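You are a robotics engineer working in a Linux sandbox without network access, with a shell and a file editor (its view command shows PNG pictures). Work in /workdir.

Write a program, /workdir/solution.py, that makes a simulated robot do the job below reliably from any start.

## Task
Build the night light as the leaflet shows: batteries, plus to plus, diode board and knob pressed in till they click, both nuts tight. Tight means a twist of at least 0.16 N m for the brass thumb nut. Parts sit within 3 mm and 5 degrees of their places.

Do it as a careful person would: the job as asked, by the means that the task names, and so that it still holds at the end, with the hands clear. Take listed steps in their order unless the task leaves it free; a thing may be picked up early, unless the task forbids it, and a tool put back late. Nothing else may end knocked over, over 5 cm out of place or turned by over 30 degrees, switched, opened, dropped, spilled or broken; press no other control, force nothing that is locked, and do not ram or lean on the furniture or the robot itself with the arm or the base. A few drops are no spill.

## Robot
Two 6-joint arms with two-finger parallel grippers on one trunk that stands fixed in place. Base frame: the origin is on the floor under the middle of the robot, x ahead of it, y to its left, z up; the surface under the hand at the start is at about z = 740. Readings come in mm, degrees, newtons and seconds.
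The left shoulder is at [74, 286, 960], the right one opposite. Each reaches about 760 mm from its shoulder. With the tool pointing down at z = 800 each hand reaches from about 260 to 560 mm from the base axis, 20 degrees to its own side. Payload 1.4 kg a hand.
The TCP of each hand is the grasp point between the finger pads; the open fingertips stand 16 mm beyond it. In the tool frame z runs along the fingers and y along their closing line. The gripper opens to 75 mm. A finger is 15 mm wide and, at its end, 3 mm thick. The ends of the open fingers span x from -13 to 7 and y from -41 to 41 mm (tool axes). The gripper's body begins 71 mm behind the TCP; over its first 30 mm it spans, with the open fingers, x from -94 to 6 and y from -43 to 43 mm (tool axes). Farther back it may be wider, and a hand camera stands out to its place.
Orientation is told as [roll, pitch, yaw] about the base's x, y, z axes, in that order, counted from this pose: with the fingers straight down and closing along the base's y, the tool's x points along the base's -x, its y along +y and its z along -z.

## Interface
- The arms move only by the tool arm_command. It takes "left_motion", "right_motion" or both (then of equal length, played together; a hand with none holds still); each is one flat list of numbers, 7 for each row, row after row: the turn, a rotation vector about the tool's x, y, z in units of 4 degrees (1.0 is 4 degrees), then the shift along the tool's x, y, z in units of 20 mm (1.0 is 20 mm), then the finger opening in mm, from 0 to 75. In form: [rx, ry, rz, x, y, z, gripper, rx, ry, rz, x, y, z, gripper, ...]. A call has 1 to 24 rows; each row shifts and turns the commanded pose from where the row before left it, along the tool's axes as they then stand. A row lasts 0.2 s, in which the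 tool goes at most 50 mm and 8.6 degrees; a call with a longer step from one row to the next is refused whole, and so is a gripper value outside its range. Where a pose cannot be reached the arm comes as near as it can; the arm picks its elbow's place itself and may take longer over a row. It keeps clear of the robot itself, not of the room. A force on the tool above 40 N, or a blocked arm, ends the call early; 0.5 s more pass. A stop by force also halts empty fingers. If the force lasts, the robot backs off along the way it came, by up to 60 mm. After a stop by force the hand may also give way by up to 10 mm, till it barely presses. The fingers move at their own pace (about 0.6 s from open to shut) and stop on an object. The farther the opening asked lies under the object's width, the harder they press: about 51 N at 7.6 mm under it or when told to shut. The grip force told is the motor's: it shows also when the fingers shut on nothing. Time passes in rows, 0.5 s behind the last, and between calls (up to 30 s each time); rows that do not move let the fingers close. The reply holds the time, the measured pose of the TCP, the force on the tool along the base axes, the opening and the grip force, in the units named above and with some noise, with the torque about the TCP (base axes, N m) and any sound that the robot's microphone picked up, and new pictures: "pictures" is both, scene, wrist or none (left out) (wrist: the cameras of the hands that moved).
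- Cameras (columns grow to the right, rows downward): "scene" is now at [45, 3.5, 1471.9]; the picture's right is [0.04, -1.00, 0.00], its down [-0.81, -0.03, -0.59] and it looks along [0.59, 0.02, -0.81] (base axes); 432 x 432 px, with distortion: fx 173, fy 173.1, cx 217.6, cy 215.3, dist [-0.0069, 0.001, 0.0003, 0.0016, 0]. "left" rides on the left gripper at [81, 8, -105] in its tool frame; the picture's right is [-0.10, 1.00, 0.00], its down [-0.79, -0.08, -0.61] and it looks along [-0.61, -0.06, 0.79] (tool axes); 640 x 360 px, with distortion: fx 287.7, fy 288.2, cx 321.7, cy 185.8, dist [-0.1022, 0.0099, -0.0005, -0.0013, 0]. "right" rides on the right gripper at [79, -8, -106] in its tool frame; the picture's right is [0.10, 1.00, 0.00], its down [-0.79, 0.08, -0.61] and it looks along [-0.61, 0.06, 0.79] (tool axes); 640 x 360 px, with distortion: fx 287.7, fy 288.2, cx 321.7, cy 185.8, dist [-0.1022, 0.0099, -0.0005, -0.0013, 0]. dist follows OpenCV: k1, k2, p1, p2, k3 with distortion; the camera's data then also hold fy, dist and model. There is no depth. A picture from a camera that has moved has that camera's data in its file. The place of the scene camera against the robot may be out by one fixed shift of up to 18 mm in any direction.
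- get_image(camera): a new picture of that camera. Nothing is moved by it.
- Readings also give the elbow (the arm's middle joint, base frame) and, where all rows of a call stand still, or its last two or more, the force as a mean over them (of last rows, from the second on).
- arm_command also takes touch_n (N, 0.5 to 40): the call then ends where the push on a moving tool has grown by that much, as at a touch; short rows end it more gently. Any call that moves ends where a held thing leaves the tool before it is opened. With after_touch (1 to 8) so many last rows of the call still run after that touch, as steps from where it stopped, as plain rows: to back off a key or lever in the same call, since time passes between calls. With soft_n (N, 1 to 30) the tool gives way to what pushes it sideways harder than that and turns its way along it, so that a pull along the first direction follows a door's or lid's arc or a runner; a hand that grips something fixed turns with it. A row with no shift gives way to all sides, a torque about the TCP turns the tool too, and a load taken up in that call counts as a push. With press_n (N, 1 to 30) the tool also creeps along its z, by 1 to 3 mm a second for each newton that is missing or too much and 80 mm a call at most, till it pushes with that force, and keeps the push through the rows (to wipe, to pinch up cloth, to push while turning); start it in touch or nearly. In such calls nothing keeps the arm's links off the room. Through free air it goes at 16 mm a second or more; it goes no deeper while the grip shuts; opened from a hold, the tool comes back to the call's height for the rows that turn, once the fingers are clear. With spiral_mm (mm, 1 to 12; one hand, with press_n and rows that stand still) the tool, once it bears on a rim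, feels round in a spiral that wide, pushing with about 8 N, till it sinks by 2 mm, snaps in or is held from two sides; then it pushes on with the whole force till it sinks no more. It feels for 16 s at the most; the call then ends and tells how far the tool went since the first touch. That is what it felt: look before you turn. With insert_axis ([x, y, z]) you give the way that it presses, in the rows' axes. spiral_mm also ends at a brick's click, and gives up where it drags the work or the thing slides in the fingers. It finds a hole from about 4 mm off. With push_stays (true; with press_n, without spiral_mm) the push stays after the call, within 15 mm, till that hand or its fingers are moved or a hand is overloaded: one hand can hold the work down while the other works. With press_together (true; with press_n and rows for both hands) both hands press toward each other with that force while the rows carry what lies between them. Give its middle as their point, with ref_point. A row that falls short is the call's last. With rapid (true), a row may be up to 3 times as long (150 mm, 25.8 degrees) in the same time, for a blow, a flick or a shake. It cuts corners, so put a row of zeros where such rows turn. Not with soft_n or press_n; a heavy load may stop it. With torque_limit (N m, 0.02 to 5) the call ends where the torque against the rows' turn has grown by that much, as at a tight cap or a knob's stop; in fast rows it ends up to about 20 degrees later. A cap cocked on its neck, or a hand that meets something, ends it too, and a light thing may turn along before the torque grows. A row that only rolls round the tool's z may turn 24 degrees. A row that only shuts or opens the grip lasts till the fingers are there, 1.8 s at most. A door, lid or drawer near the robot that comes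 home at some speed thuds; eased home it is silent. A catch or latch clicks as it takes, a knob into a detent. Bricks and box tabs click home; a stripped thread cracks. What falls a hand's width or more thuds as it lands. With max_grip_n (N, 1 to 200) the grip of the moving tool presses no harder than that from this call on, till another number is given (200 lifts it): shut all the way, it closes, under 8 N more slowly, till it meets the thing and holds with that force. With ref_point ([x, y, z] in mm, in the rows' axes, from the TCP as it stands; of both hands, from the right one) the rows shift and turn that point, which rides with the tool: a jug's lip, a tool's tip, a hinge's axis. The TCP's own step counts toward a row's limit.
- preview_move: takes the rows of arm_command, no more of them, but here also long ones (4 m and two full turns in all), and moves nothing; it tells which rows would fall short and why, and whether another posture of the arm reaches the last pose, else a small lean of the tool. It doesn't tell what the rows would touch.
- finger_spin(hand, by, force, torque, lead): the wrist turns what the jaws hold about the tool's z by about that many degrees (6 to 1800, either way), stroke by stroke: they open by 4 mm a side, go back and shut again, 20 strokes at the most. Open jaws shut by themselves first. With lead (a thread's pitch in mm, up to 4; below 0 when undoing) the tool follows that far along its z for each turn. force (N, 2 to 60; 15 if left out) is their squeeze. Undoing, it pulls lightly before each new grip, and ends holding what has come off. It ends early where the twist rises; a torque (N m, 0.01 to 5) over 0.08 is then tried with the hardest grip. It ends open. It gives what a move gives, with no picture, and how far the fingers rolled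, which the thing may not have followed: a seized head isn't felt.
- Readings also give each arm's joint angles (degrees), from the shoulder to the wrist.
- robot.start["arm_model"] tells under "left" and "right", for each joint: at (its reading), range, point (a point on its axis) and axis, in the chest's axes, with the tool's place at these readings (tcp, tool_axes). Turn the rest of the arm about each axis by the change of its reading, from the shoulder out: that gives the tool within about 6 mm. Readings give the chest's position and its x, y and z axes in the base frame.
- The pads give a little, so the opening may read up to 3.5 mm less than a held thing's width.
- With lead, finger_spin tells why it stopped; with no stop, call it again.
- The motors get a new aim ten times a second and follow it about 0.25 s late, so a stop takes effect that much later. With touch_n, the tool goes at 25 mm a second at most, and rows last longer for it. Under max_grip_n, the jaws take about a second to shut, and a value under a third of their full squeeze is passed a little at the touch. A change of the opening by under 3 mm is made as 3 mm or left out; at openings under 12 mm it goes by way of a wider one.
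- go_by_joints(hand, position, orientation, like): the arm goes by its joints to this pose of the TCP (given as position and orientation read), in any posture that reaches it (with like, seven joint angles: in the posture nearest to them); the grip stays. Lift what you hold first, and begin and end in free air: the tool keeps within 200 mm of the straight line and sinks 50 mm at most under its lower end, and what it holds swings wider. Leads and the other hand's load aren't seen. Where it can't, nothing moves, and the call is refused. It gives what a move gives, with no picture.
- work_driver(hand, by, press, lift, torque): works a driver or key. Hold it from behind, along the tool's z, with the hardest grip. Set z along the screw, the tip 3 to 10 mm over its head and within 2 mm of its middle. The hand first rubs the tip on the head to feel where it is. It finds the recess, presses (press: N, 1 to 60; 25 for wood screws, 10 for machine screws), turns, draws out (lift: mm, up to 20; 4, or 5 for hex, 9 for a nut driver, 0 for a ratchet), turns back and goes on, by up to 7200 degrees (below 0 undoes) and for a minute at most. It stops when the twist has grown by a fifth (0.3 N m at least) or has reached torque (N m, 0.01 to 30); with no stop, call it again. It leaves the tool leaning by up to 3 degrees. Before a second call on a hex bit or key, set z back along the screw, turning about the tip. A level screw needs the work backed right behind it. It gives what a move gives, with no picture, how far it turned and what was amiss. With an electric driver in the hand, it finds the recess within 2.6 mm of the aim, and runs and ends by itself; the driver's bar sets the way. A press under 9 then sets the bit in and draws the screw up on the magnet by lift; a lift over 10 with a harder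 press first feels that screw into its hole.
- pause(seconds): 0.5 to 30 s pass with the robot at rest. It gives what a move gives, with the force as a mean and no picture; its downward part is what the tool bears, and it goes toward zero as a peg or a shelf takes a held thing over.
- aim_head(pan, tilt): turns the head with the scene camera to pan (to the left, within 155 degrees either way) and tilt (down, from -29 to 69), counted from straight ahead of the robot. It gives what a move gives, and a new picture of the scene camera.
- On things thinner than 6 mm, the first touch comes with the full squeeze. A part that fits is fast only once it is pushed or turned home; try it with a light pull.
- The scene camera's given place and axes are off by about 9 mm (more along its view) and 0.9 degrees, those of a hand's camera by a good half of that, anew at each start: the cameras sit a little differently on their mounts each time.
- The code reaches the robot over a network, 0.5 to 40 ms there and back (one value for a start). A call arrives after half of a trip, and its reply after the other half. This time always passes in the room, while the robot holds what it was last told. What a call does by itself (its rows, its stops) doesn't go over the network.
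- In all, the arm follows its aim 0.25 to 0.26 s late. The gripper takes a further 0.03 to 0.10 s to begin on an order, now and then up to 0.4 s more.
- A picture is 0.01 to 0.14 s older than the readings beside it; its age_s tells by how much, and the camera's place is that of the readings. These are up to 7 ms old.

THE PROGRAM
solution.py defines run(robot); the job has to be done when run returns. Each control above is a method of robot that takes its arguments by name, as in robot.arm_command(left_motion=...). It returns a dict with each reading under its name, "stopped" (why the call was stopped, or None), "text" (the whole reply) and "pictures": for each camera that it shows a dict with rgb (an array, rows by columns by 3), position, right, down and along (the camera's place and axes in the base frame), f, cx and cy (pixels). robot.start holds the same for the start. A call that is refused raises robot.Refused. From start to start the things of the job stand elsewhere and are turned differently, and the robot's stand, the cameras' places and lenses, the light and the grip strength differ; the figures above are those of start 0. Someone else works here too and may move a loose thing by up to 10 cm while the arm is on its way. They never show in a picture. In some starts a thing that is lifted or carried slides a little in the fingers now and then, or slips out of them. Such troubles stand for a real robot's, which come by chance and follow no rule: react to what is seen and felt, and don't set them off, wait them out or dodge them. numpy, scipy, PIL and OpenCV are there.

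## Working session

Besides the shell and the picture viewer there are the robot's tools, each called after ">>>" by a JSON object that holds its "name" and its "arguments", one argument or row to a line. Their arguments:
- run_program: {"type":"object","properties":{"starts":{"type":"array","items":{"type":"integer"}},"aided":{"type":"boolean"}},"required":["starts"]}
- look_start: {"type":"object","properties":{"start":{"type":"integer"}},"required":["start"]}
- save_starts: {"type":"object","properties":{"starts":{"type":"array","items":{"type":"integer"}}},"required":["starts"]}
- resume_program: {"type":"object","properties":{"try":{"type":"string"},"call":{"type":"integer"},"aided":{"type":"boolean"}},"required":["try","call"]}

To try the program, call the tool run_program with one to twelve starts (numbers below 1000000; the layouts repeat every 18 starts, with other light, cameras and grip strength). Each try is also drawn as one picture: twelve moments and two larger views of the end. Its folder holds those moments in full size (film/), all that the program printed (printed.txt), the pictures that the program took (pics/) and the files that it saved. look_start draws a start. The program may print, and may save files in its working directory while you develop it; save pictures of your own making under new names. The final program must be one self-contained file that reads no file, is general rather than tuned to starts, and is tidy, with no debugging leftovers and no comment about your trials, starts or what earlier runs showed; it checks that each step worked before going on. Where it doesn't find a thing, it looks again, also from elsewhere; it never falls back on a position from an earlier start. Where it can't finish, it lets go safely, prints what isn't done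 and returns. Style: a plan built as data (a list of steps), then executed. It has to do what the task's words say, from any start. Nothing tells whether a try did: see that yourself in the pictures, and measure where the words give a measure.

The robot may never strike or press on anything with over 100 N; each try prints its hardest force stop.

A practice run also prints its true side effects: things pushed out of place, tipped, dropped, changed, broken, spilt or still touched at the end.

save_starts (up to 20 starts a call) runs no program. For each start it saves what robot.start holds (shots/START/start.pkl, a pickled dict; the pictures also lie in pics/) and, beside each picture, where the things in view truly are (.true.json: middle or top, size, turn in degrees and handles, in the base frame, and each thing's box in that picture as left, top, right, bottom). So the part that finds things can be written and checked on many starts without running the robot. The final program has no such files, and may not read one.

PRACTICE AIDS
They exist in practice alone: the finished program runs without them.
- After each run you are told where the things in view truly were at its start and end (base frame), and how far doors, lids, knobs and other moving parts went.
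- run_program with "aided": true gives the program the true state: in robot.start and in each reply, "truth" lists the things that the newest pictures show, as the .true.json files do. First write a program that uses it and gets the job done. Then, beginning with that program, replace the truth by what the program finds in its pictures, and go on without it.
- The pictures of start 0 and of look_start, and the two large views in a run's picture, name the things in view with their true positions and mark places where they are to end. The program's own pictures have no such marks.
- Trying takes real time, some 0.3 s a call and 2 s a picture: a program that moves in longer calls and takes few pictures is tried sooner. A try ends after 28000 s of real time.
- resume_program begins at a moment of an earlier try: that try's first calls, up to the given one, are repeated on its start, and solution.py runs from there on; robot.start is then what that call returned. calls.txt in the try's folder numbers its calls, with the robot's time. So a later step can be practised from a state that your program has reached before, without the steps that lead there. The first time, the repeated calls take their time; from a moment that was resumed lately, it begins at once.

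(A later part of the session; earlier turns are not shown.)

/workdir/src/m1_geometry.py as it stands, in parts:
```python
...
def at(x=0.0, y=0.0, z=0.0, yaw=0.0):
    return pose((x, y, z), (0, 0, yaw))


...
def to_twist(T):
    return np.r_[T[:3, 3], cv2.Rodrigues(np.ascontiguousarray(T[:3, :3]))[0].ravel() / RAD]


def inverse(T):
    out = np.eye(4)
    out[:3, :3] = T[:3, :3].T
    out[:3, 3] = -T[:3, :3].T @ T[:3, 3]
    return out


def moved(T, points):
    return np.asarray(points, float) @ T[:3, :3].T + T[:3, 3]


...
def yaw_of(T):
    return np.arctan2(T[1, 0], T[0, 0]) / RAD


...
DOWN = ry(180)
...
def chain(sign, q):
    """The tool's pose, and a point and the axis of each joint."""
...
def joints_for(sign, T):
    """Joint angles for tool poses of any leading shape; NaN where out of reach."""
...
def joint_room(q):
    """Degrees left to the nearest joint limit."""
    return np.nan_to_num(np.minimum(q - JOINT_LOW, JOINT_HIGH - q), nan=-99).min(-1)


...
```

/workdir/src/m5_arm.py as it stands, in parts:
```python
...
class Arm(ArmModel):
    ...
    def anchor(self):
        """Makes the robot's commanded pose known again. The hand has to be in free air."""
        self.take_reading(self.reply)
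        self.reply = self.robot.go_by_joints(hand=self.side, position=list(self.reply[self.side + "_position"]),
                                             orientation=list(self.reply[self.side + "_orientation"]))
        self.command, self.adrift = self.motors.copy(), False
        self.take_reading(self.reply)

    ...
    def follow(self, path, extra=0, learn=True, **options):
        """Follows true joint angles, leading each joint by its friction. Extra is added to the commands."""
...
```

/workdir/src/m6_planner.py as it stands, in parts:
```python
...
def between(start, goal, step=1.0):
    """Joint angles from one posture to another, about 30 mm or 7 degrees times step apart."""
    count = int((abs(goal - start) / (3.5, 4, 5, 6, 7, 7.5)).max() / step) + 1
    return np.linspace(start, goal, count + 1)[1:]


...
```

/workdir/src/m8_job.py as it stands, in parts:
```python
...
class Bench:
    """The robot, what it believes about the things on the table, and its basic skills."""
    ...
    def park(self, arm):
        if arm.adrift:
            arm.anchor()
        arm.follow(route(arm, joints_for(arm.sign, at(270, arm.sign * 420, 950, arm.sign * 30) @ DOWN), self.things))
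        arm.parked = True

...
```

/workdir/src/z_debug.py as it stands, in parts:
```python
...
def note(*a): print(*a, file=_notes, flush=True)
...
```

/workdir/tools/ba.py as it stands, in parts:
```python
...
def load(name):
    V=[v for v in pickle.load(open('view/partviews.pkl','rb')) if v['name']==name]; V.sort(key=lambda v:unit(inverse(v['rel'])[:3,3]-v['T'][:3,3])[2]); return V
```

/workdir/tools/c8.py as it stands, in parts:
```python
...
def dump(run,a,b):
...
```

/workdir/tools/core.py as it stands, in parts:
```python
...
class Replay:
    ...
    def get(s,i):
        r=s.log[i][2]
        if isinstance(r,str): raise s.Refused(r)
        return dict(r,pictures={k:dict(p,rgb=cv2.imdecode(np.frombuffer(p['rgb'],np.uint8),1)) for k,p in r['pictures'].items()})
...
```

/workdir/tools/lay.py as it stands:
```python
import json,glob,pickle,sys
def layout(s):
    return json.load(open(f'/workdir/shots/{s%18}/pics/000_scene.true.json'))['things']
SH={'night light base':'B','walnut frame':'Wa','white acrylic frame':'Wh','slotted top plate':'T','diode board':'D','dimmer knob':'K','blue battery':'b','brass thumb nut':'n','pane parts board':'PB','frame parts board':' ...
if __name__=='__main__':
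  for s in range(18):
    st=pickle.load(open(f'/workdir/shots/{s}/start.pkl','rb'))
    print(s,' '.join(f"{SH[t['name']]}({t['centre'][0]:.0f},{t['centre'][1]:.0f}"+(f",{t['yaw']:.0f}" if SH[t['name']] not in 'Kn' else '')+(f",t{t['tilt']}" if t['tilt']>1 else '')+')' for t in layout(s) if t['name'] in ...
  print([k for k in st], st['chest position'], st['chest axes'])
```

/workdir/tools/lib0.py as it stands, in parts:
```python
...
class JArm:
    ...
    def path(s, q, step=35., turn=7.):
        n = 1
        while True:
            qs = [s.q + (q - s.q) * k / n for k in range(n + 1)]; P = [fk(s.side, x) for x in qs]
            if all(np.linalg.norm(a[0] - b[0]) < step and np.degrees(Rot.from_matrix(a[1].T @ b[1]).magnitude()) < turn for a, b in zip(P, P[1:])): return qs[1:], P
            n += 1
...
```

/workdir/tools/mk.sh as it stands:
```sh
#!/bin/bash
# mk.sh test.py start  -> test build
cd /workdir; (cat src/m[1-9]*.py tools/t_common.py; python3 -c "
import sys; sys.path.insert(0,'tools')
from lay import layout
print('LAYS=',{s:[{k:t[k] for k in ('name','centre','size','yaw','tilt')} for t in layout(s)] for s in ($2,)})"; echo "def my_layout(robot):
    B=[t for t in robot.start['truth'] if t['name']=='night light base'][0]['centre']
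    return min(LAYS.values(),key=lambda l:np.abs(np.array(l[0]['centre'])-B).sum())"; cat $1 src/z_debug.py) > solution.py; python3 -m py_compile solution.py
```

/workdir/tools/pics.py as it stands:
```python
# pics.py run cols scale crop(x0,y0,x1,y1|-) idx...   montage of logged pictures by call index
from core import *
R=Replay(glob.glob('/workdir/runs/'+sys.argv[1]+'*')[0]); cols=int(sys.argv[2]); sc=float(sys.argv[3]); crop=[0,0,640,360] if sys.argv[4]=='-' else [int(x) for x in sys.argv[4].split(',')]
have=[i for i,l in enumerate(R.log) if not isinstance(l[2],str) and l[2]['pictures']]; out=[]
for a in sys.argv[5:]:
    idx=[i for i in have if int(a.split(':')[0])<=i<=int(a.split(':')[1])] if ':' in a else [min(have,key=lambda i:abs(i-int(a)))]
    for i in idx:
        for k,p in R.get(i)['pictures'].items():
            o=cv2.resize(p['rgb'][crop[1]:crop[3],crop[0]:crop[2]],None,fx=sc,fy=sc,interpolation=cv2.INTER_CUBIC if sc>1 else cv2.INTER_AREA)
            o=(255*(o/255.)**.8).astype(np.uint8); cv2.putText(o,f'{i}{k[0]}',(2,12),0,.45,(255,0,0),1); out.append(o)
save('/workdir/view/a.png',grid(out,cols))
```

View /workdir/start0/pics/000_scene.png

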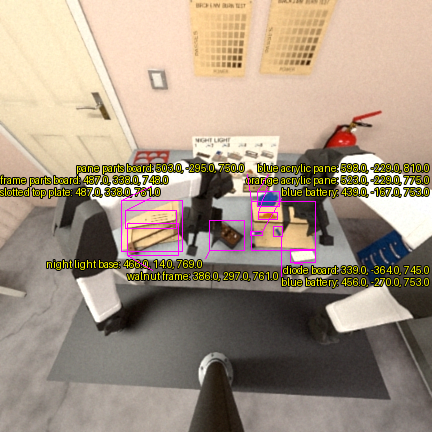

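```bash
cd /workdir; python3 tools/pics.py 023 3 3 240,100,400,230 2 3 7 9 12 26; python3 - <<'E'
import json
import sys; sys.path.insert(0,'tools')
from lay import layout
for t in layout(17): print({k:t[k] for k in t if k not in('box',)})
E
```

```text
{'name': 'night light base', 'centre': [366.0, -11.0, 769.0], 'size': [250.0, 90.0, 59.0], 'yaw': 167.0, 'tilt': 0, 'foot_top_z': [740.0, 799.0]}
{'name': 'walnut frame', 'centre': [306.0, 451.0, 755.0], 'size': [234.0, 58.0, 10.0], 'yaw': -86.0, 'tilt': 14, 'foot_top_z': [740.0, 771.0]}
{'name': 'white acrylic frame', 'centre': [503.0, 332.0, 761.0], 'size': [234.0, 58.0, 10.0], 'yaw': -97.0, 'tilt': 0, 'foot_top_z': [756.0, 766.0]}
{'name': 'slotted top plate', 'centre': [414.0, 343.0, 761.0], 'size': [234.0, 58.0, 10.0], 'yaw': -97.0, 'tilt': 0, 'foot_top_z': [756.0, 766.0]}
{'name': 'orange acrylic pane', 'centre': [432.0, -261.0, 775.0], 'size': [92.0, 4.0, 59.0], 'yaw': -87.0, 'tilt': 0, 'foot_top_z': [746.0, 805.0]}
{'name': 'green acrylic pane', 'centre': [514.0, -385.0, 793.0], 'size': [92.0, 4.0, 94.0], 'yaw': -87.0, 'tilt': 0, 'foot_top_z': [746.0, 840.0]}
{'name': 'blue acrylic pane', 'centre': [507.0, -257.0, 810.0], 'size': [92.0, 4.0, 128.0], 'yaw': -87.0, 'tilt': 0, 'foot_top_z': [746.0, 874.0]}
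{'name': 'diode board', 'centre': [329.0, -362.0, 751.0], 'size': [96.0, 42.0, 10.0], 'yaw': 81.0, 'tilt': 0, 'foot_top_z': [746.0, 756.0]}
{'name': 'dimmer knob', 'centre': [336.0, -151.0, 747.0], 'size': [20.0, 20.0, 15.0], 'yaw': -100.0, 'tilt': 0, 'foot_top_z': [740.0, 755.0]}
{'name': 'blue battery', 'centre': [399.0, -223.0, 753.0], 'size': [50.0, 14.0, 14.0], 'yaw': 101.0, 'tilt': 0, 'foot_top_z': [746.0, 760.0]}
{'name': 'blue battery', 'centre': [269.0, -157.0, 747.0], 'size': [50.0, 14.0, 14.0], 'yaw': -148.0, 'tilt': 0, 'foot_top_z': [740.0, 754.0]}
{'name': 'brass thumb nut', 'centre': [233.0, -311.0, 747.0], 'size': [24.0, 24.0, 14.0], 'yaw': 168.0, 'tilt': 0, 'foot_top_z': [740.0, 754.0]}
{'name': 'brass thumb nut', 'centre': [244.0, -435.0, 747.0], 'size': [24.0, 24.0, 14.0], 'yaw': 56.0, 'tilt': 0, 'foot_top_z': [740.0, 754.0]}
{'name': 'pane parts board', 'centre': [416.0, -328.0, 750.0], 'size': [270.0, 260.0, 20.0], 'yaw': -87.0, 'tilt': 0, 'foot_top_z': [740.0, 760.0]}
{'name': 'frame parts board', 'centre': [414.0, 343.0, 748.0], 'size': [270.0, 260.0, 16.0], 'yaw': -97.0, 'tilt': 0, 'foot_top_z': [740.0, 756.0]}
```

View /workdir/view/a.png

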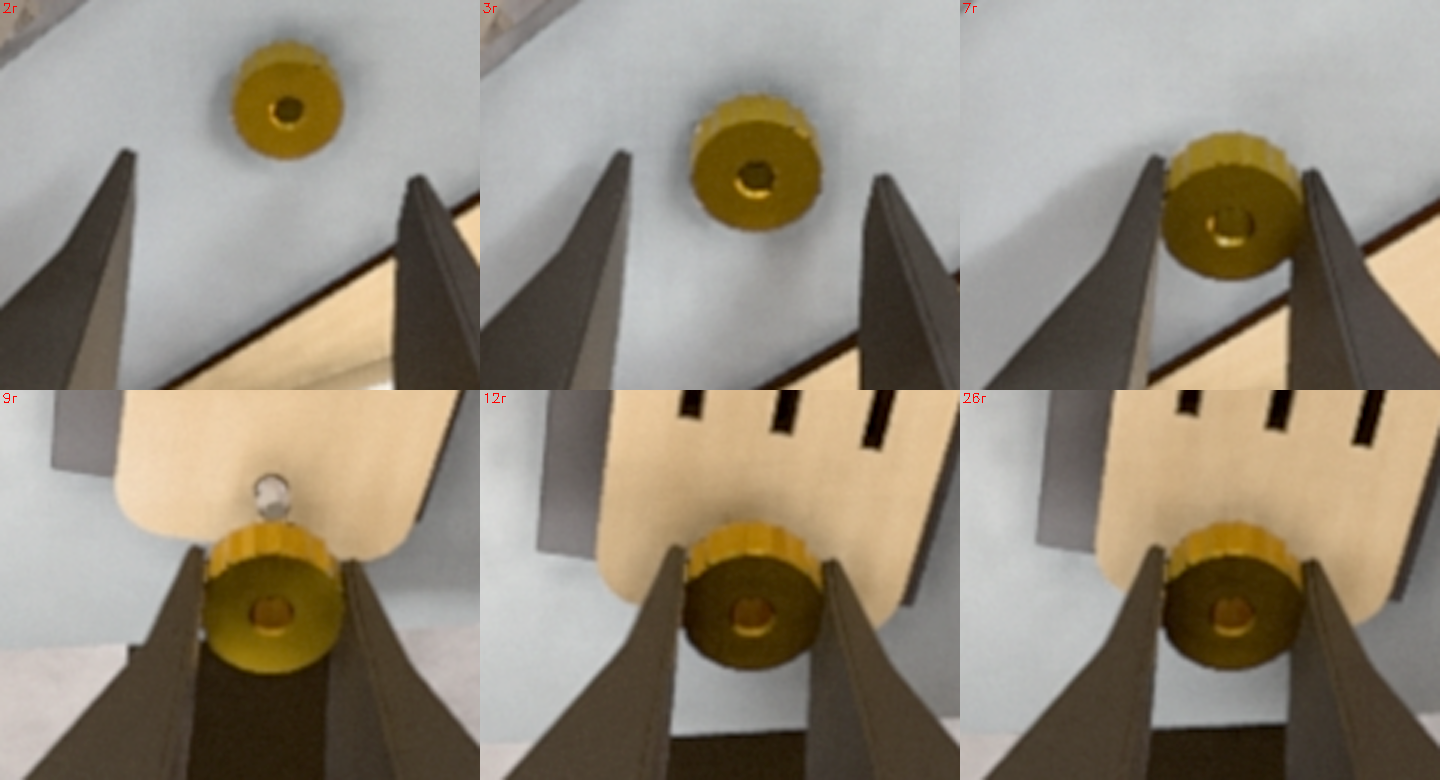

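```bash
cd /workdir; cat > tools/e0.py <<'E'
from core import *
R=Replay(glob.glob('/workdir/runs/'+sys.argv[1]+'*')[0])
for i in range(int(sys.argv[3]),int(sys.argv[4])):
    n,kw,r=R.log[i]
    if isinstance(r,str): print(i,n,r); continue
    t=[(x['centre'],x['tilt'],x['yaw']) for x in r.get('truth',[]) if sys.argv[2] in x['name']]
    s='right' if 'right_motion' in kw or kw.get('hand')=='right' else 'left'
    print(i,n,s,len(kw.get(s+'_motion',[]))//7,r.get('time_s'),r.get(s+'_position'),r.get(s+'_orientation'),r.get(s+'_opening'),r.get(s+'_grip_force'),t)
E
python3 tools/e0.py 023 nut 0 27; cat runs/023_start53/printed.txt | tail -30
```

```text
0 start left 0 182.6 [314.0, -1.0, 826.9] [-1.7, 1.5, -11.0] 66.2 0.1 [([367.0, -11.0, 763.0], 0, 168.0), ([233.0, -311.0, 747.0], 0, 168.0), ([244.0, -435.0, 747.0], 0, 56.0)]
1 arm_command left 23 188.4 [270.9, 419.3, 954.0] [-0.7, -1.0, 31.6] 66.2 0.1 [([367.0, -11.0, 763.0], 0, 168.0), ([233.0, -311.0, 747.0], 0, 168.0), ([244.0, -435.0, 747.0], 0, 56.0)]
2 arm_command right 9 190.7 [228.9, -310.1, 807.6] [-0.2, 2.3, -44.6] 45.0 0.1 [([367.0, -11.0, 763.0], 0, 168.0), ([233.0, -311.0, 747.0], 0, 168.0), ([244.0, -435.0, 747.0], 0, 56.0)]
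3 arm_command right 6 192.5 [231.6, -308.6, 776.4] [-0.5, 2.8, -44.8] 40.0 0.1 [([367.0, -11.0, 763.0], 0, 168.0), ([233.0, -311.0, 747.0], 0, 168.0), ([244.0, -435.0, 747.0], 0, 56.0)]
4 arm_command right 4 193.9 [232.8, -308.3, 760.5] [-0.2, 2.5, -44.0] 40.0 0.2 [([367.0, -11.0, 763.0], 0, 168.0), ([233.0, -311.0, 747.0], 0, 168.0), ([244.0, -435.0, 747.0], 0, 56.0)]
5 arm_command right 2 194.8 [233.0, -308.7, 760.6] [-0.2, 2.5, -44.2] 22.5 52.2 [([367.0, -11.0, 763.0], 0, 168.0), ([233.0, -310.0, 747.0], 0, 168.0), ([244.0, -435.0, 747.0], 0, 56.0)]
6 arm_command right 2 195.8 [233.1, -308.7, 760.6] [-0.2, 2.5, -44.2] 22.5 52.2 [([367.0, -11.0, 763.0], 0, 168.0), ([233.0, -310.0, 747.0], 0, 168.0), ([244.0, -435.0, 747.0], 0, 56.0)]
7 arm_command right 5 197.3 [236.4, -309.5, 787.4] [0.3, 1.8, -44.3] 22.5 52.1 [([367.0, -11.0, 763.0], 0, 168.0), ([237.0, -311.0, 774.0], 1, 168.0), ([244.0, -435.0, 747.0], 0, 56.0)]
8 arm_command right 24 202.8 [299.8, -64.1, 851.3] [2.9, -0.2, 137.4] 22.5 51.9 [([367.0, -11.0, 763.0], 0, 168.0), ([300.0, -56.0, 838.0], 1, -10.0), ([244.0, -435.0, 747.0], 0, 56.0)]
9 arm_command right 7 204.7 [263.4, 6.8, 829.4] [3.8, -1.3, 170.1] 22.5 51.9 [([367.0, -11.0, 763.0], 0, 168.0), ([261.0, 15.0, 816.0], 3, 22.0), ([244.0, -435.0, 747.0], 0, 56.0)]
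10 arm_command right 8 207.0 [267.0, 4.5, 817.7] [1.5, 6.6, 169.3] 22.5 51.8 [([367.0, -11.0, 763.0], 0, 168.0), ([267.0, 12.0, 804.0], 8, 22.0), ([244.0, -435.0, 747.0], 0, 56.0)]
11 arm_command right 2 207.9 [267.0, 6.7, 819.0] [1.3, 7.1, 169.6] 22.5 52.1 [([367.0, -11.0, 763.0], 0, 168.0), ([267.0, 13.0, 805.0], 8, 22.0), ([244.0, -435.0, 747.0], 0, 56.0)]
12 get_image left 0 None None None None None [([367.0, -11.0, 763.0], 0, 168.0), ([267.0, 13.0, 805.0], 8, 22.0), ([244.0, -435.0, 747.0], 0, 56.0)]
13 arm_command right 2 209.1 [267.2, 5.9, 818.8] [1.5, 7.0, 169.6] 22.5 51.4 [([367.0, -11.0, 763.0], 0, 168.0), ([267.0, 13.0, 805.0], 8, 22.0), ([244.0, -435.0, 747.0], 0, 56.0)]
14 arm_command right 2 210.0 [267.5, 5.8, 818.8] [1.5, 7.0, 169.5] 22.5 52.1 [([367.0, -11.0, 763.0], 0, 168.0), ([267.0, 14.0, 805.0], 8, 22.0), ([244.0, -435.0, 747.0], 0, 56.0)]
15 arm_command right 2 210.9 [267.0, 5.9, 818.8] [1.5, 6.9, 169.6] 22.5 52.3 [([367.0, -11.0, 763.0], 0, 168.0), ([266.0, 14.0, 805.0], 8, 22.0), ([244.0, -435.0, 747.0], 0, 56.0)]
16 get_image left 0 None None None None None [([367.0, -11.0, 763.0], 0, 168.0), ([266.0, 14.0, 805.0], 8, 22.0), ([244.0, -435.0, 747.0], 0, 56.0)]
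17 arm_command right 2 212.0 [267.3, 4.8, 818.6] [1.7, 7.0, 169.5] 22.5 52.1 [([367.0, -11.0, 763.0], 0, 168.0), ([267.0, 13.0, 805.0], 8, 22.0), ([244.0, -435.0, 747.0], 0, 56.0)]
18 get_image left 0 None None None None None [([367.0, -11.0, 763.0], 0, 168.0), ([267.0, 13.0, 805.0], 8, 22.0), ([244.0, -435.0, 747.0], 0, 56.0)]
19 arm_command right 5 213.7 [267.5, 4.5, 818.1] [1.8, 7.0, 169.5] 22.5 52.2 [([367.0, -11.0, 763.0], 0, 168.0), ([267.0, 13.0, 805.0], 8, 22.0), ([244.0, -435.0, 747.0], 0, 56.0)]
20 arm_command right 15 214.6 [267.5, 4.5, 818.0] [1.8, 7.0, 169.5] 22.5 52.4 [([367.0, -11.0, 763.0], 0, 168.0), ([267.0, 13.0, 805.0], 8, 22.0), ([244.0, -435.0, 747.0], 0, 56.0)]
21 arm_command right 15 215.6 [267.6, 4.5, 818.0] [1.9, 7.0, 169.5] 22.5 52.1 [([367.0, -11.0, 763.0], 0, 168.0), ([267.0, 13.0, 805.0], 8, 22.0), ([244.0, -435.0, 747.0], 0, 56.0)]
22 arm_command right 1 216.3 [267.6, 4.5, 818.0] [1.9, 7.0, 169.5] 22.5 52.0 [([367.0, -11.0, 763.0], 0, 168.0), ([267.0, 13.0, 805.0], 8, 22.0), ([244.0, -435.0, 747.0], 0, 56.0)]
23 arm_command right 3 217.4 [267.3, 6.4, 827.6] [1.5, 7.1, 169.6] 22.5 52.4 [([367.0, -11.0, 763.0], 0, 168.0), ([267.0, 14.0, 814.0], 8, 22.0), ([244.0, -435.0, 747.0], 0, 56.0)]
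24 arm_command right 3 218.4 [267.7, 8.0, 823.8] [0.8, 7.2, 169.7] 22.5 51.8 [([367.0, -11.0, 763.0], 0, 168.0), ([268.0, 15.0, 811.0], 8, 22.0), ([244.0, -435.0, 747.0], 0, 56.0)]
25 arm_command right 2 219.3 [267.6, 8.4, 823.6] [0.7, 7.2, 169.7] 22.5 52.0 [([367.0, -11.0, 763.0], 0, 168.0), ([268.0, 16.0, 811.0], 8, 22.0), ([244.0, -435.0, 747.0], 0, 56.0)]
26 get_image left 0 None None None None None [([367.0, -11.0, 763.0], 0, 168.0), ([268.0, 16.0, 811.0], 8, 22.0), ([244.0, -435.0, 747.0], 0, 56.0)]
```

```bash
cd /workdir; cat > tools/e1.py <<'E'
from core import *
import re
R=Replay(glob.glob('/workdir/runs/'+sys.argv[1]+'*')[0])
for i in range(int(sys.argv[2]),min(int(sys.argv[3]),len(R.log))):
    n,kw,r=R.log[i]
    if isinstance(r,str): print(i,n,r); continue
    if 'text' not in r: continue
    s='right' if 'right_motion' in kw or kw.get('hand')=='right' else 'left'
    ex=[l for l in r['text'].split('\n') if not re.match(r'(left_|right_|time|chest|head)',l)]
    print(i,len(kw.get(s+'_motion',[]))//7,r.get('time_s'),r.get(s+'_joint angles'),r['stopped'],ex)
print(R.log[20][2].keys())
E
python3 tools/e1.py 023 8 26 | cut -c1-400; python3 tools/e1.py 023 60 80 | cut -c1-300
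```

```text
8 24 202.8 [51.8, 23.0, 0.0, 107.1, 52.8, 89.6, -85.5] None ["right joints allow a turn about the tool's z of: [210.0, -30.0]"]
9 7 204.7 [62.9, 29.0, 0.0, 103.3, 51.7, 89.8, -107.2] None ["right joints allow a turn about the tool's z of: [230.0, 0.0]"]
10 8 207.0 [65.5, 27.9, 0.0, 110.0, 42.0, 96.7, -103.8] None ["right joints allow a turn about the tool's z of: [230.0, -10.0]"]
11 2 207.9 [65.8, 27.8, 0.0, 109.9, 41.9, 97.2, -103.7] None ["right joints allow a turn about the tool's z of: [230.0, -10.0]"]
12 0 None None None ['taken']
13 2 209.1 [65.7, 27.9, 0.0, 109.9, 42.0, 97.1, -103.8] None ["right joints allow a turn about the tool's z of: [230.0, -10.0]"]
14 2 210.0 [65.7, 27.9, 0.0, 109.9, 42.0, 97.2, -103.8] None ["right joints allow a turn about the tool's z of: [230.0, -10.0]"]
15 2 210.9 [65.7, 27.9, 0.0, 109.9, 42.0, 97.1, -103.8] None ["right joints allow a turn about the tool's z of: [230.0, -10.0]"]
16 0 None None None ['taken']
17 2 212.0 [65.6, 27.9, 0.0, 109.8, 42.2, 97.2, -103.8] None ["right joints allow a turn about the tool's z of: [230.0, -10.0]"]
18 0 None None None ['taken']
19 5 213.7 [65.6, 28.0, 0.0, 109.8, 42.2, 97.2, -103.8] None ["right joints allow a turn about the tool's z of: [0.0, -10.0]"]
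20 15 214.6 [65.6, 28.0, 0.0, 109.8, 42.2, 97.2, -103.8] None ["right hand out of reach, approached as far as the arm can: row 2 (row 2: the arm would meet the robot's body; short by 10.0 mm and 2.0 degrees)", "right joints allow a turn about the tool's z of: [0.0, -10.0]"]
21 15 215.6 [65.6, 28.1, 0.0, 109.8, 42.2, 97.2, -103.8] None ["right hand out of reach, approached as far as the arm can: row 2 (row 2: the arm would meet the robot's body; short by 13.0 mm and 4.0 degrees)", "right joints allow a turn about the tool's z of: [0.0, -10.0]"]
22 1 216.3 [65.6, 28.1, 0.0, 109.8, 42.2, 97.2, -103.8] None ["right joints allow a turn about the tool's z of: [0.0, -10.0]"]
23 3 217.4 [65.8, 27.0, 0.0, 108.9, 43.9, 97.2, -103.8] None ["right joints allow a turn about the tool's z of: [230.0, -10.0]"]
24 3 218.4 [65.8, 27.1, 0.0, 109.8, 42.2, 97.1, -104.0] None ["right hand out of reach, approached as far as the arm can: row 2 (row 2: the arm would meet the robot's body; short by 3.0 mm and 0.0 degrees)", "right joints allow a turn about the tool's z of: [0.0, -10.0]"]
25 2 219.3 [65.8, 27.1, 0.0, 109.8, 42.0, 97.1, -104.0] None ["right joints allow a turn about the tool's z of: [0.0, -10.0]"]
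dict_keys(['stopped', 'text', 'time_s', 'left_position', 'left_orientation', 'left_ft_force', 'left_torque', 'left_opening', 'left_grip_force', 'left_joint angles', 'left_elbow', 'right_position', 'right_orientation', 'right_ft_force', 'right_torque', 'right_opening', 'right_grip_force', 'right_joint angles', 'right_elbow', 'right hand out of reach, approached as far as the arm can', "right joints
60 2 248.9 [65.3, 27.0, 0.0, 109.8, 42.4, 96.7, -104.3] None ["right joints allow a turn about the tool's z of: [230.0, -10.0]"]
61 2 249.8 [65.3, 27.0, 0.0, 109.8, 42.4, 96.6, -104.3] None ["right joints allow a turn about the tool's z of: [230.0, -10.0]"]
62 2 250.7 [65.2, 27.0, 0.0, 109.8, 42.4, 96.5, -104.3] None ["right joints allow a turn about the tool's z of: [230.0, -10.0]"]
63 2 251.6 [65.2, 27.0, 0.0, 109.8, 42.4, 96.5, -104.3] None ["right joints allow a turn about the tool's z of: [230.0, -10.0]"]
64 2 252.6 [65.2, 27.0, 0.0, 109.7, 42.4, 96.4, -104.3] None ["right joints allow a turn about the tool's z of: [230.0, -10.0]"]
65 2 253.5 [65.2, 27.0, 0.0, 109.7, 42.5, 96.4, -104.3] None ["right joints allow a turn about the tool's z of: [230.0, -10.0]"]
66 2 254.4 [65.2, 27.0, 0.0, 109.7, 42.5, 96.3, -104.3] None ["right joints allow a turn about the tool's z of: [230.0, -10.0]"]
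67 0 None None None ['taken']
68 5 256.1 [65.3, 27.9, 0.0, 109.7, 42.5, 96.6, -104.3] None ["right joints allow a turn about the tool's z of: [230.0, -10.0]"]
69 15 258.0 [65.2, 27.9, 0.0, 109.7, 42.5, 96.3, -103.9] None ["right hand out of reach, approached as far as the arm can: row 7 (row 7: the arm would meet the robot's body; short by 6.0 mm and 2.0 degrees)", "right joints allow a turn about the tool's z of: [0.0, -10.0]"]
70 15 258.9 [65.3, 27.9, 0.0, 109.7, 42.5, 96.3, -103.8] None ["right hand out of reach, approached as far as the arm can: row 2 (row 2: the arm would meet the robot's body; short by 16.0 mm and 4.0 degrees)", "right joints allow a turn about the tool's z of: [0.0, -10.0]"]
71 1 259.7 [65.3, 27.9, 0.0, 109.7, 42.5, 96.3, -103.8] None ["right joints allow a turn about the tool's z of: [0.0, -10.0]"]
72 3 260.8 [65.2, 26.7, 0.0, 108.1, 44.4, 96.3, -103.7] None ["right joints allow a turn about the tool's z of: [230.0, -10.0]"]
73 4 262.1 [65.6, 26.8, 0.0, 110.0, 41.2, 96.8, -103.7] None ["right joints allow a turn about the tool's z of: [0.0, -10.0]"]
74 3 262.9 [65.6, 26.9, 0.0, 110.3, 41.1, 96.9, -103.7] None ["right hand out of reach, approached as far as the arm can: row 1 (row 1: the arm would meet the robot's body; short by 8.0 mm and 2.0 degrees)", "right joints allow a turn about the tool's z of: [0.0, -10.0]"]
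75 0 None None None ['taken']
76 2 264.0 [65.3, 26.9, 0.0, 110.2, 40.6, 96.1, -103.6] None ["right joints allow a turn about the tool's z of: [230.0, -10.0]"]
77 2 264.9 [65.3, 26.9, 0.0, 110.2, 40.3, 96.1, -102.4] None ["right joints allow a turn about the tool's z of: [230.0, -10.0]"]
78 2 265.8 [65.4, 26.9, 0.0, 110.2, 40.1, 96.1, -101.7] None ["right joints allow a turn about the tool's z of: [230.0, -10.0]"]
79 2 266.7 [65.2, 26.9, 0.0, 110.2, 39.6, 96.1, -101.1] None ["right joints allow a turn about the tool's z of: [230.0, -10.0]"]
dict_keys(['stopped', 'text', 'time_s', 'left_position', 'left_orientation', 'left_ft_force', 'left_torque', 'left_opening', 'left_grip_force', 'left_joint angles', 'left_elbow', 'right_position', 'right_orientation', 'right_ft_force', 'right_torque', 'right_opening', 'right_grip_force', 'right_join
```

```bash
cd /workdir
cat > tools/t7.py <<'E'
def run(robot):
    import pickle
    b=Bench(robot); L,R=b.arms; L.anchor(); R.anchor(); b.park(L); out=[]
    R.follow(between(R.joints,joints_for(-1,at(330,-150,900,45)@DOWN))); R.anchor(); q0=R.motors
    def probe(poses):
        qs=joints_for(-1,np.array(poses)); ok=joint_room(qs)>0
        if not ok.any(): return
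        k=ok.argmax(); poses=poses[k:]; qs=qs[k:]; n=len(poses) if (joint_room(qs)>0).all() else (joint_room(qs)>0).argmin(); poses=poses[:min(n,20)]
        P=[chain(-1,q)[0] for q in np.linspace(q0,qs[0],5)]+poses[1:]
        rows=[]
        for a,c in zip(P,P[1:]):
            s=to_twist(inverse(a)@c); rows+=[*(s[3:]/4),*(s[:3]/20),40.]
        r=robot.preview_move(right_motion=[float(v) for v in rows]); out.append((np.array(P[1:]),r['text']))
    for z in (760,820,900):
        for y in (-200,-100,0,80):
            for yaw in (-60,0,60,90,120,150,175):
                probe([at(x,y,z,yaw)@DOWN for x in np.arange(330,50,-10)])
    pickle.dump(out,open('probe.pkl','wb'))
    for P,t in out[:40:8]: note(t)
E
tools/mk.sh tools/t7.py 17
```

```text
(no output)
```

>>> {"name": "run_program", "arguments": {
  "starts": [17]
}}

```text
start 17: the program ran to its end; ended at 8 s after 86 calls; force stops 0; side effects: none; picture: runs/024_start17/film.png
truly, at the start (base frame, mm): night light base middle [366.0, -11.0, 769.0], turned 167.0 degrees; walnut frame middle [306.0, 451.0, 755.0], turned -86.0 degrees; white acrylic frame middle [503.0, 332.0, 761.0], turned -97.0 degrees; slotted top plate middle [414.0, 343.0, 761.0], turned -97.0 degrees; orange acrylic pane middle [432.0, -261.0, 775.0], turned -87.0 degrees; green acrylic pane middle [514.0, -385.0, 793.0], turned -87.0 degrees; blue acrylic pane middle [507.0, -257.0, 810.0], turned -87.0 degrees; diode board middle [329.0, -362.0, 751.0], turned 81.0 degrees; dimmer knob middle [336.0, -151.0, 747.0], turned -100.0 degrees; blue battery middle [399.0, -223.0, 753.0], turned 101.0 degrees; blue battery middle [269.0, -157.0, 747.0], turned -148.0 degrees; brass thumb nut middle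 [233.0, -311.0, 747.0], turned 168.0 degrees; brass thumb nut middle [244.0, -435.0, 747.0], turned 56.0 degrees; pane parts board middle [416.0, -328.0, 750.0], turned -87.0 degrees; frame parts board middle [414.0, 343.0, 748.0], turned -97.0 degrees
truly, at the end (base frame, mm): night light base middle [366.0, -11.0, 769.0], turned 167.0 degrees; walnut frame middle [306.0, 451.0, 755.0], turned -86.0 degrees; white acrylic frame middle [503.0, 332.0, 761.0], turned -97.0 degrees; slotted top plate middle [414.0, 343.0, 761.0], turned -97.0 degrees; orange acrylic pane middle [432.0, -261.0, 775.0], turned -87.0 degrees; green acrylic pane middle [514.0, -385.0, 793.0], turned -87.0 degrees; blue acrylic pane middle [507.0, -257.0, 810.0], turned -87.0 degrees; diode board middle [329.0, -362.0, 751.0], turned 81.0 degrees; dimmer knob middle [336.0, -151.0, 747.0], turned -100.0 degrees; blue battery middle [399.0, -223.0, 753.0], turned 101.0 degrees; blue battery middle [269.0, -157.0, 747.0], turned -148.0 degrees; brass thumb nut middle [233.0, -311.0, 747.0], turned 168.0 degrees; brass thumb nut middle [244.0, -435.0, 747.0], turned 56.0 degrees; frame parts board middle [414.0, 343.0, 748.0], turned -97.0 degrees; pane parts board middle [416.0, -328.0, 750.0], turned -87.0 degrees
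```

```bash
cd /workdir; cut -c1-500 runs/024_start17/notes.txt | head -20; cat > tools/e2.py <<'E'
from core import *
import re
out=pickle.load(open('/workdir/runs/024_start17/probe.pkl','rb'))
for P,t in out:
    m=re.search(r'row (\d+): ([^;]*);',t)
    T=P[3]; yaw=yaw_of(T@DOWN)
    if m:
        k=int(m.group(1))-1; print(T[1:3,3],round(yaw),'x',P[k][0,3].round(),m.group(2),k,len(P), joints_for(-1,P[k]).round())
    else: print(T[1:3,3],round(yaw),'ok to',P[-1][0,3].round())
E
python3 tools/e2.py
```

```text
right hand would fall short: row 16, 17, 18, 19, 20, 21 (row 16: the arm would meet the robot's body; short by 11.0 mm and 0.0 degrees; no clear posture reaches the last pose from here)
right hand would fall short: row 16, 17, 18, 19, 20, 21, 22, 23 (row 16: the arm would meet the robot's body; short by 11.0 mm and 0.0 degrees; no clear posture reaches the last pose from here)
right hand would fall short: row 15, 16, 17, 18, 19, 20, 21, 22, 23 (row 15: the arm would meet the robot's body; short by 9.0 mm and 0.0 degrees; no clear posture reaches the last pose from here)
right hand would fall short: row 11, 12, 13, 14, 15, 16, 17, 18, 19, 20, 21, 22, 23 (row 11: the arm would meet the robot's body; short by 5.0 mm and 0.0 degrees; no clear posture reaches the last pose from here)
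right hand would fall short: row 8, 9, 10, 11, 12, 13, 14, 15, 16, 17 (row 8: the arm would meet the robot's body; short by 11.0 mm and 0.0 degrees; no clear posture reaches the last pose from here)
[-200.  760.] -60 x 210.0 the arm would meet the robot's body 15 21 [ 20.   9. 156.  15.  90.  80.]
[-200.  760.] 0 x 180.0 the arm would meet the robot's body 18 23 [ 31.  10. 154.  16.  90.  31.]
[-200.  760.] 60 x 210.0 the arm would meet the robot's body 15 23 [ 39.  15. 147.  18.  90. -21.]
[-200.  760.] 90 x 220.0 the arm would meet the robot's body 14 23 [ 42.  14. 148.  17.  90. -48.]
[-200.  760.] 120 x 260.0 the arm would meet the robot's body 10 23 [ 38.  16. 146.  18.  90. -82.]
[-200.  760.] 150 x 270.0 the arm would meet the robot's body 3 17 [  35.   13.  149.   17.   90. -115.]
[-100.  760.] -60 x 210.0 the arm would meet the robot's body 15 22 [ 43.  17. 143.  19.  90. 103.]
[-100.  760.] 0 x 160.0 the arm would meet the robot's body 20 23 [ 54.  19. 141.  20.  90.  54.]
[-100.  760.] 60 x 210.0 the arm would meet the robot's body 15 23 [ 54.  26. 129.  25.  90.  -6.]
[-100.  760.] 90 x 220.0 the arm would meet the robot's body 14 23 [ 57.  26. 129.  25.  90. -33.]
[-100.  760.] 120 x 260.0 the arm would meet the robot's body 10 23 [ 53.  27. 128.  25.  90. -67.]
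[-100.  760.] 150 x 270.0 the arm would meet the robot's body 9 23 [ 52.  24. 132.  24.  90. -98.]
[-100.  760.] 175 x 259.0 the arm would meet the robot's body 2 20 [ 53.  18. 133.  29.  90. -90.]
[  0. 760.] -60 ok to 220.0
[ -0. 760.] 0 x 160.0 the arm would meet the robot's body 20 23 [ 64.  32. 118.  30.  90.  64.]
[  0. 760.] 60 x 210.0 the arm would meet the robot's body 15 23 [ 63.  39. 105.  36.  90.   3.]
[  0. 760.] 90 x 220.0 the arm would meet the robot's body 14 23 [ 65.  39. 105.  36.  90. -25.]
[  0. 760.] 120 x 260.0 the arm would meet the robot's body 10 23 [ 62.  40. 104.  36.  90. -58.]
[  0. 760.] 150 x 270.0 the arm would meet the robot's body 9 23 [ 62.  37. 109.  34.  90. -88.]
[  0. 760.] 175 x 260.0 the arm would meet the robot's body 5 23 [  63.   33.  116.   31.   90. -112.]
[ 80. 760.] -60 ok to 270.0
[ 80. 760.] 0 x 160.0 the arm would meet the robot's body 20 23 [69. 44. 96. 40. 90. 69.]
[ 80. 760.] 60 x 210.0 the arm would meet the robot's body 15 23 [68. 53. 79. 48. 90.  8.]
[ 80. 760.] 90 x 220.0 the arm would meet the robot's body 14 23 [ 69.  53.  79.  48.  90. -21.]
[ 80. 760.] 120 x 260.0 the arm would meet the robot's body 10 23 [ 67.  53.  78.  48.  90. -53.]
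[ 80. 760.] 150 x 270.0 the arm would meet the robot's body 9 23 [ 67.  50.  85.  45.  90. -83.]
[ 80. 760.] 175 x 260.0 the arm would meet the robot's body 10 23 [  68.   45.   93.   41.   90. -107.]
[-200.  820.] -60 x 210.0 the arm would meet the robot's body 15 22 [ 20.  -7. 150.  36.  90.  80.]
[-200.  820.] 0 x 160.0 the arm would meet the robot's body 20 23 [ 35.  -9. 152.  37.  90.  35.]
[-200.  820.] 60 x 210.0 the arm would meet the robot's body 15 23 [ 39.   2. 142.  36.  90. -21.]
[-200.  820.] 90 x 210.0 the arm would meet the robot's body 15 23 [ 44.  -1. 145.  36.  90. -46.]
[-200.  820.] 120 x 230.0 the arm would meet the robot's body 13 23 [ 43.  -2. 146.  36.  90. -77.]
[-200.  820.] 150 x 230.0 the arm would meet the robot's body 7 17 [  43.   -7.  151.   36.   90. -107.]
[-100.  820.] -60 x 210.0 the arm would meet the robot's body 15 22 [ 43.   5. 139.  36.  90. 103.]
[-100.  820.] 0 x 160.0 the arm would meet the robot's body 20 23 [ 54.   7. 136.  36.  90.  54.]
[-100.  820.] 60 x 210.0 the arm would meet the robot's body 15 23 [ 54.  16. 125.  39.  90.  -6.]
[-100.  820.] 90 x 210.0 the arm would meet the robot's body 15 23 [ 58.  15. 127.  38.  90. -32.]
[-100.  820.] 120 x 230.0 the arm would meet the robot's body 13 23 [ 58.  14. 128.  38.  90. -62.]
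[-100.  820.] 150 x 230.0 the arm would meet the robot's body 13 23 [ 59.   9. 134.  37.  90. -91.]
[-100.  820.] 175 x 220.0 the arm would meet the robot's body 3 20 [  60.    5.  139.   36.   90. -115.]
[  0. 820.] -60 ok to 220.0
[ -0. 820.] 0 x 160.0 the arm would meet the robot's body 20 23 [ 64.  23. 115.  42.  90.  64.]
[  0. 820.] 60 x 210.0 the arm would meet the robot's body 15 23 [ 63.  32. 101.  47.  90.   3.]
[  0. 820.] 90 x 210.0 the arm would meet the robot's body 15 23 [ 66.  31. 102.  46.  90. -24.]
[  0. 820.] 120 x 230.0 the arm would meet the robot's body 13 23 [ 66.  30. 104.  46.  90. -54.]
[  0. 820.] 150 x 230.0 the arm would meet the robot's body 13 23 [ 68.  26. 111.  43.  90. -82.]
[  0. 820.] 175 x 220.0 the arm would meet the robot's body 9 23 [  69.   22.  117.   41.   90. -106.]
[ 80. 820.] -60 ok to 270.0
[ 80. 820.] 0 x 160.0 the arm would meet the robot's body 20 23 [69. 37. 92. 50. 90. 69.]
[ 80. 820.] 60 x 210.0 the arm would meet the robot's body 15 23 [68. 47. 75. 58. 90.  8.]
[ 80. 820.] 90 x 210.0 the arm would meet the robot's body 15 23 [ 71.  46.  76.  57.  90. -19.]
[ 80. 820.] 120 x 230.0 the arm would meet the robot's body 13 23 [ 71.  45.  79.  56.  90. -49.]
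[ 80. 820.] 150 x 230.0 the arm would meet the robot's body 13 23 [ 72.  41.  87.  53.  90. -78.]
[ 80. 820.] 175 x 220.0 the arm would meet the robot's body 14 23 [  73.   36.   94.   50.   90. -102.]
[-200.  900.] -60 ok to 200.0
[-200.  900.] 0 ok to 150.0
[-200.  900.] 60 x 150.0 the arm would meet the robot's body 21 23 [ 51. -19. 139.  60.  90.  -9.]
[-200.  900.] 90 ok to 150.0
[-200.  900.] 120 ok to 180.0
[-200.  900.] 150 ok to 210.0
[-100.  900.] -60 ok to 150.0
[-100.  900.] 0 ok to 140.0
[-100.  900.] 60 ok to 140.0
[-100.  900.] 90 ok to 140.0
[-100.  900.] 120 ok to 140.0
[-100.  900.] 150 ok to 140.0
[-100.  900.] 175 x 60.0 the arm would meet the robot's body 19 20 [102. -11. 133.  58.  90. -73.]
[  0. 900.] -60 ok to 220.0
[ -0. 900.] 0 ok to 140.0
[  0. 900.] 60 ok to 140.0
[  0. 900.] 90 ok to 140.0
[  0. 900.] 120 ok to 140.0
[  0. 900.] 150 ok to 140.0
[  0. 900.] 175 ok to 90.0
[ 80. 900.] -60 ok to 270.0
[ 80. 900.] 0 ok to 140.0
[ 80. 900.] 60 ok to 110.0
[ 80. 900.] 90 ok to 120.0
[ 80. 900.] 120 ok to 140.0
[ 80. 900.] 150 ok to 140.0
[ 80. 900.] 175 ok to 140.0
```

```bash
cd /workdir; cat > tools/e3.py <<'E'
from core import *
import re
out=pickle.load(open('/workdir/runs/024_start17/probe.pkl','rb'))
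C=np.array([(x,y*w,z) for x,y,z in ((7,45,16),(7,52,-45),(-15,45,0),(-35,48,-20),(-55,52,-35),(-75,52,-44),(-98,52,-48)) for w in (1,-1)],float)
def gap(T):
    p=moved(T,C); return np.maximum(p[:,0]-162,p[:,2]-864).min()
res=[]
for P,t in out:
    m=re.search(r'row (\d+): ([^;]*);',t); k=int(m.group(1))-1 if m else len(P)
    if m and k>3: res.append((P[k][2,3],round(yaw_of(P[k]@DOWN)),P[k][1,3].round(),gap(P[k]).round(),gap(P[k-1]).round()))
for r in res:
    if r[2] in(-100,-200): print(*r)
E
python3 tools/e3.py
```

```text
760.0 -60 -200.0 -1.0 9.0
760.0 0 -200.0 11.0 21.0
760.0 60 -200.0 -1.0 9.0
760.0 90 -200.0 6.0 16.0
760.0 120 -200.0 4.0 14.0
760.0 -60 -100.0 -1.0 9.0
760.0 0 -100.0 -9.0 1.0
760.0 60 -100.0 -1.0 9.0
760.0 90 -100.0 6.0 16.0
760.0 120 -100.0 4.0 14.0
760.0 150 -100.0 -3.0 7.0
820.0 -60 -200.0 1.0 9.0
820.0 0 -200.0 -9.0 1.0
820.0 60 -200.0 1.0 9.0
820.0 90 -200.0 -4.0 6.0
820.0 120 -200.0 -5.0 0.0
820.0 150 -200.0 -6.0 0.0
820.0 -60 -100.0 1.0 9.0
820.0 0 -100.0 -9.0 1.0
820.0 60 -100.0 1.0 9.0
820.0 90 -100.0 -4.0 6.0
820.0 120 -100.0 -5.0 0.0
820.0 150 -100.0 -6.0 0.0
900.0 60 -200.0 20.0 20.0
900.0 175 -100.0 20.0 20.0
```

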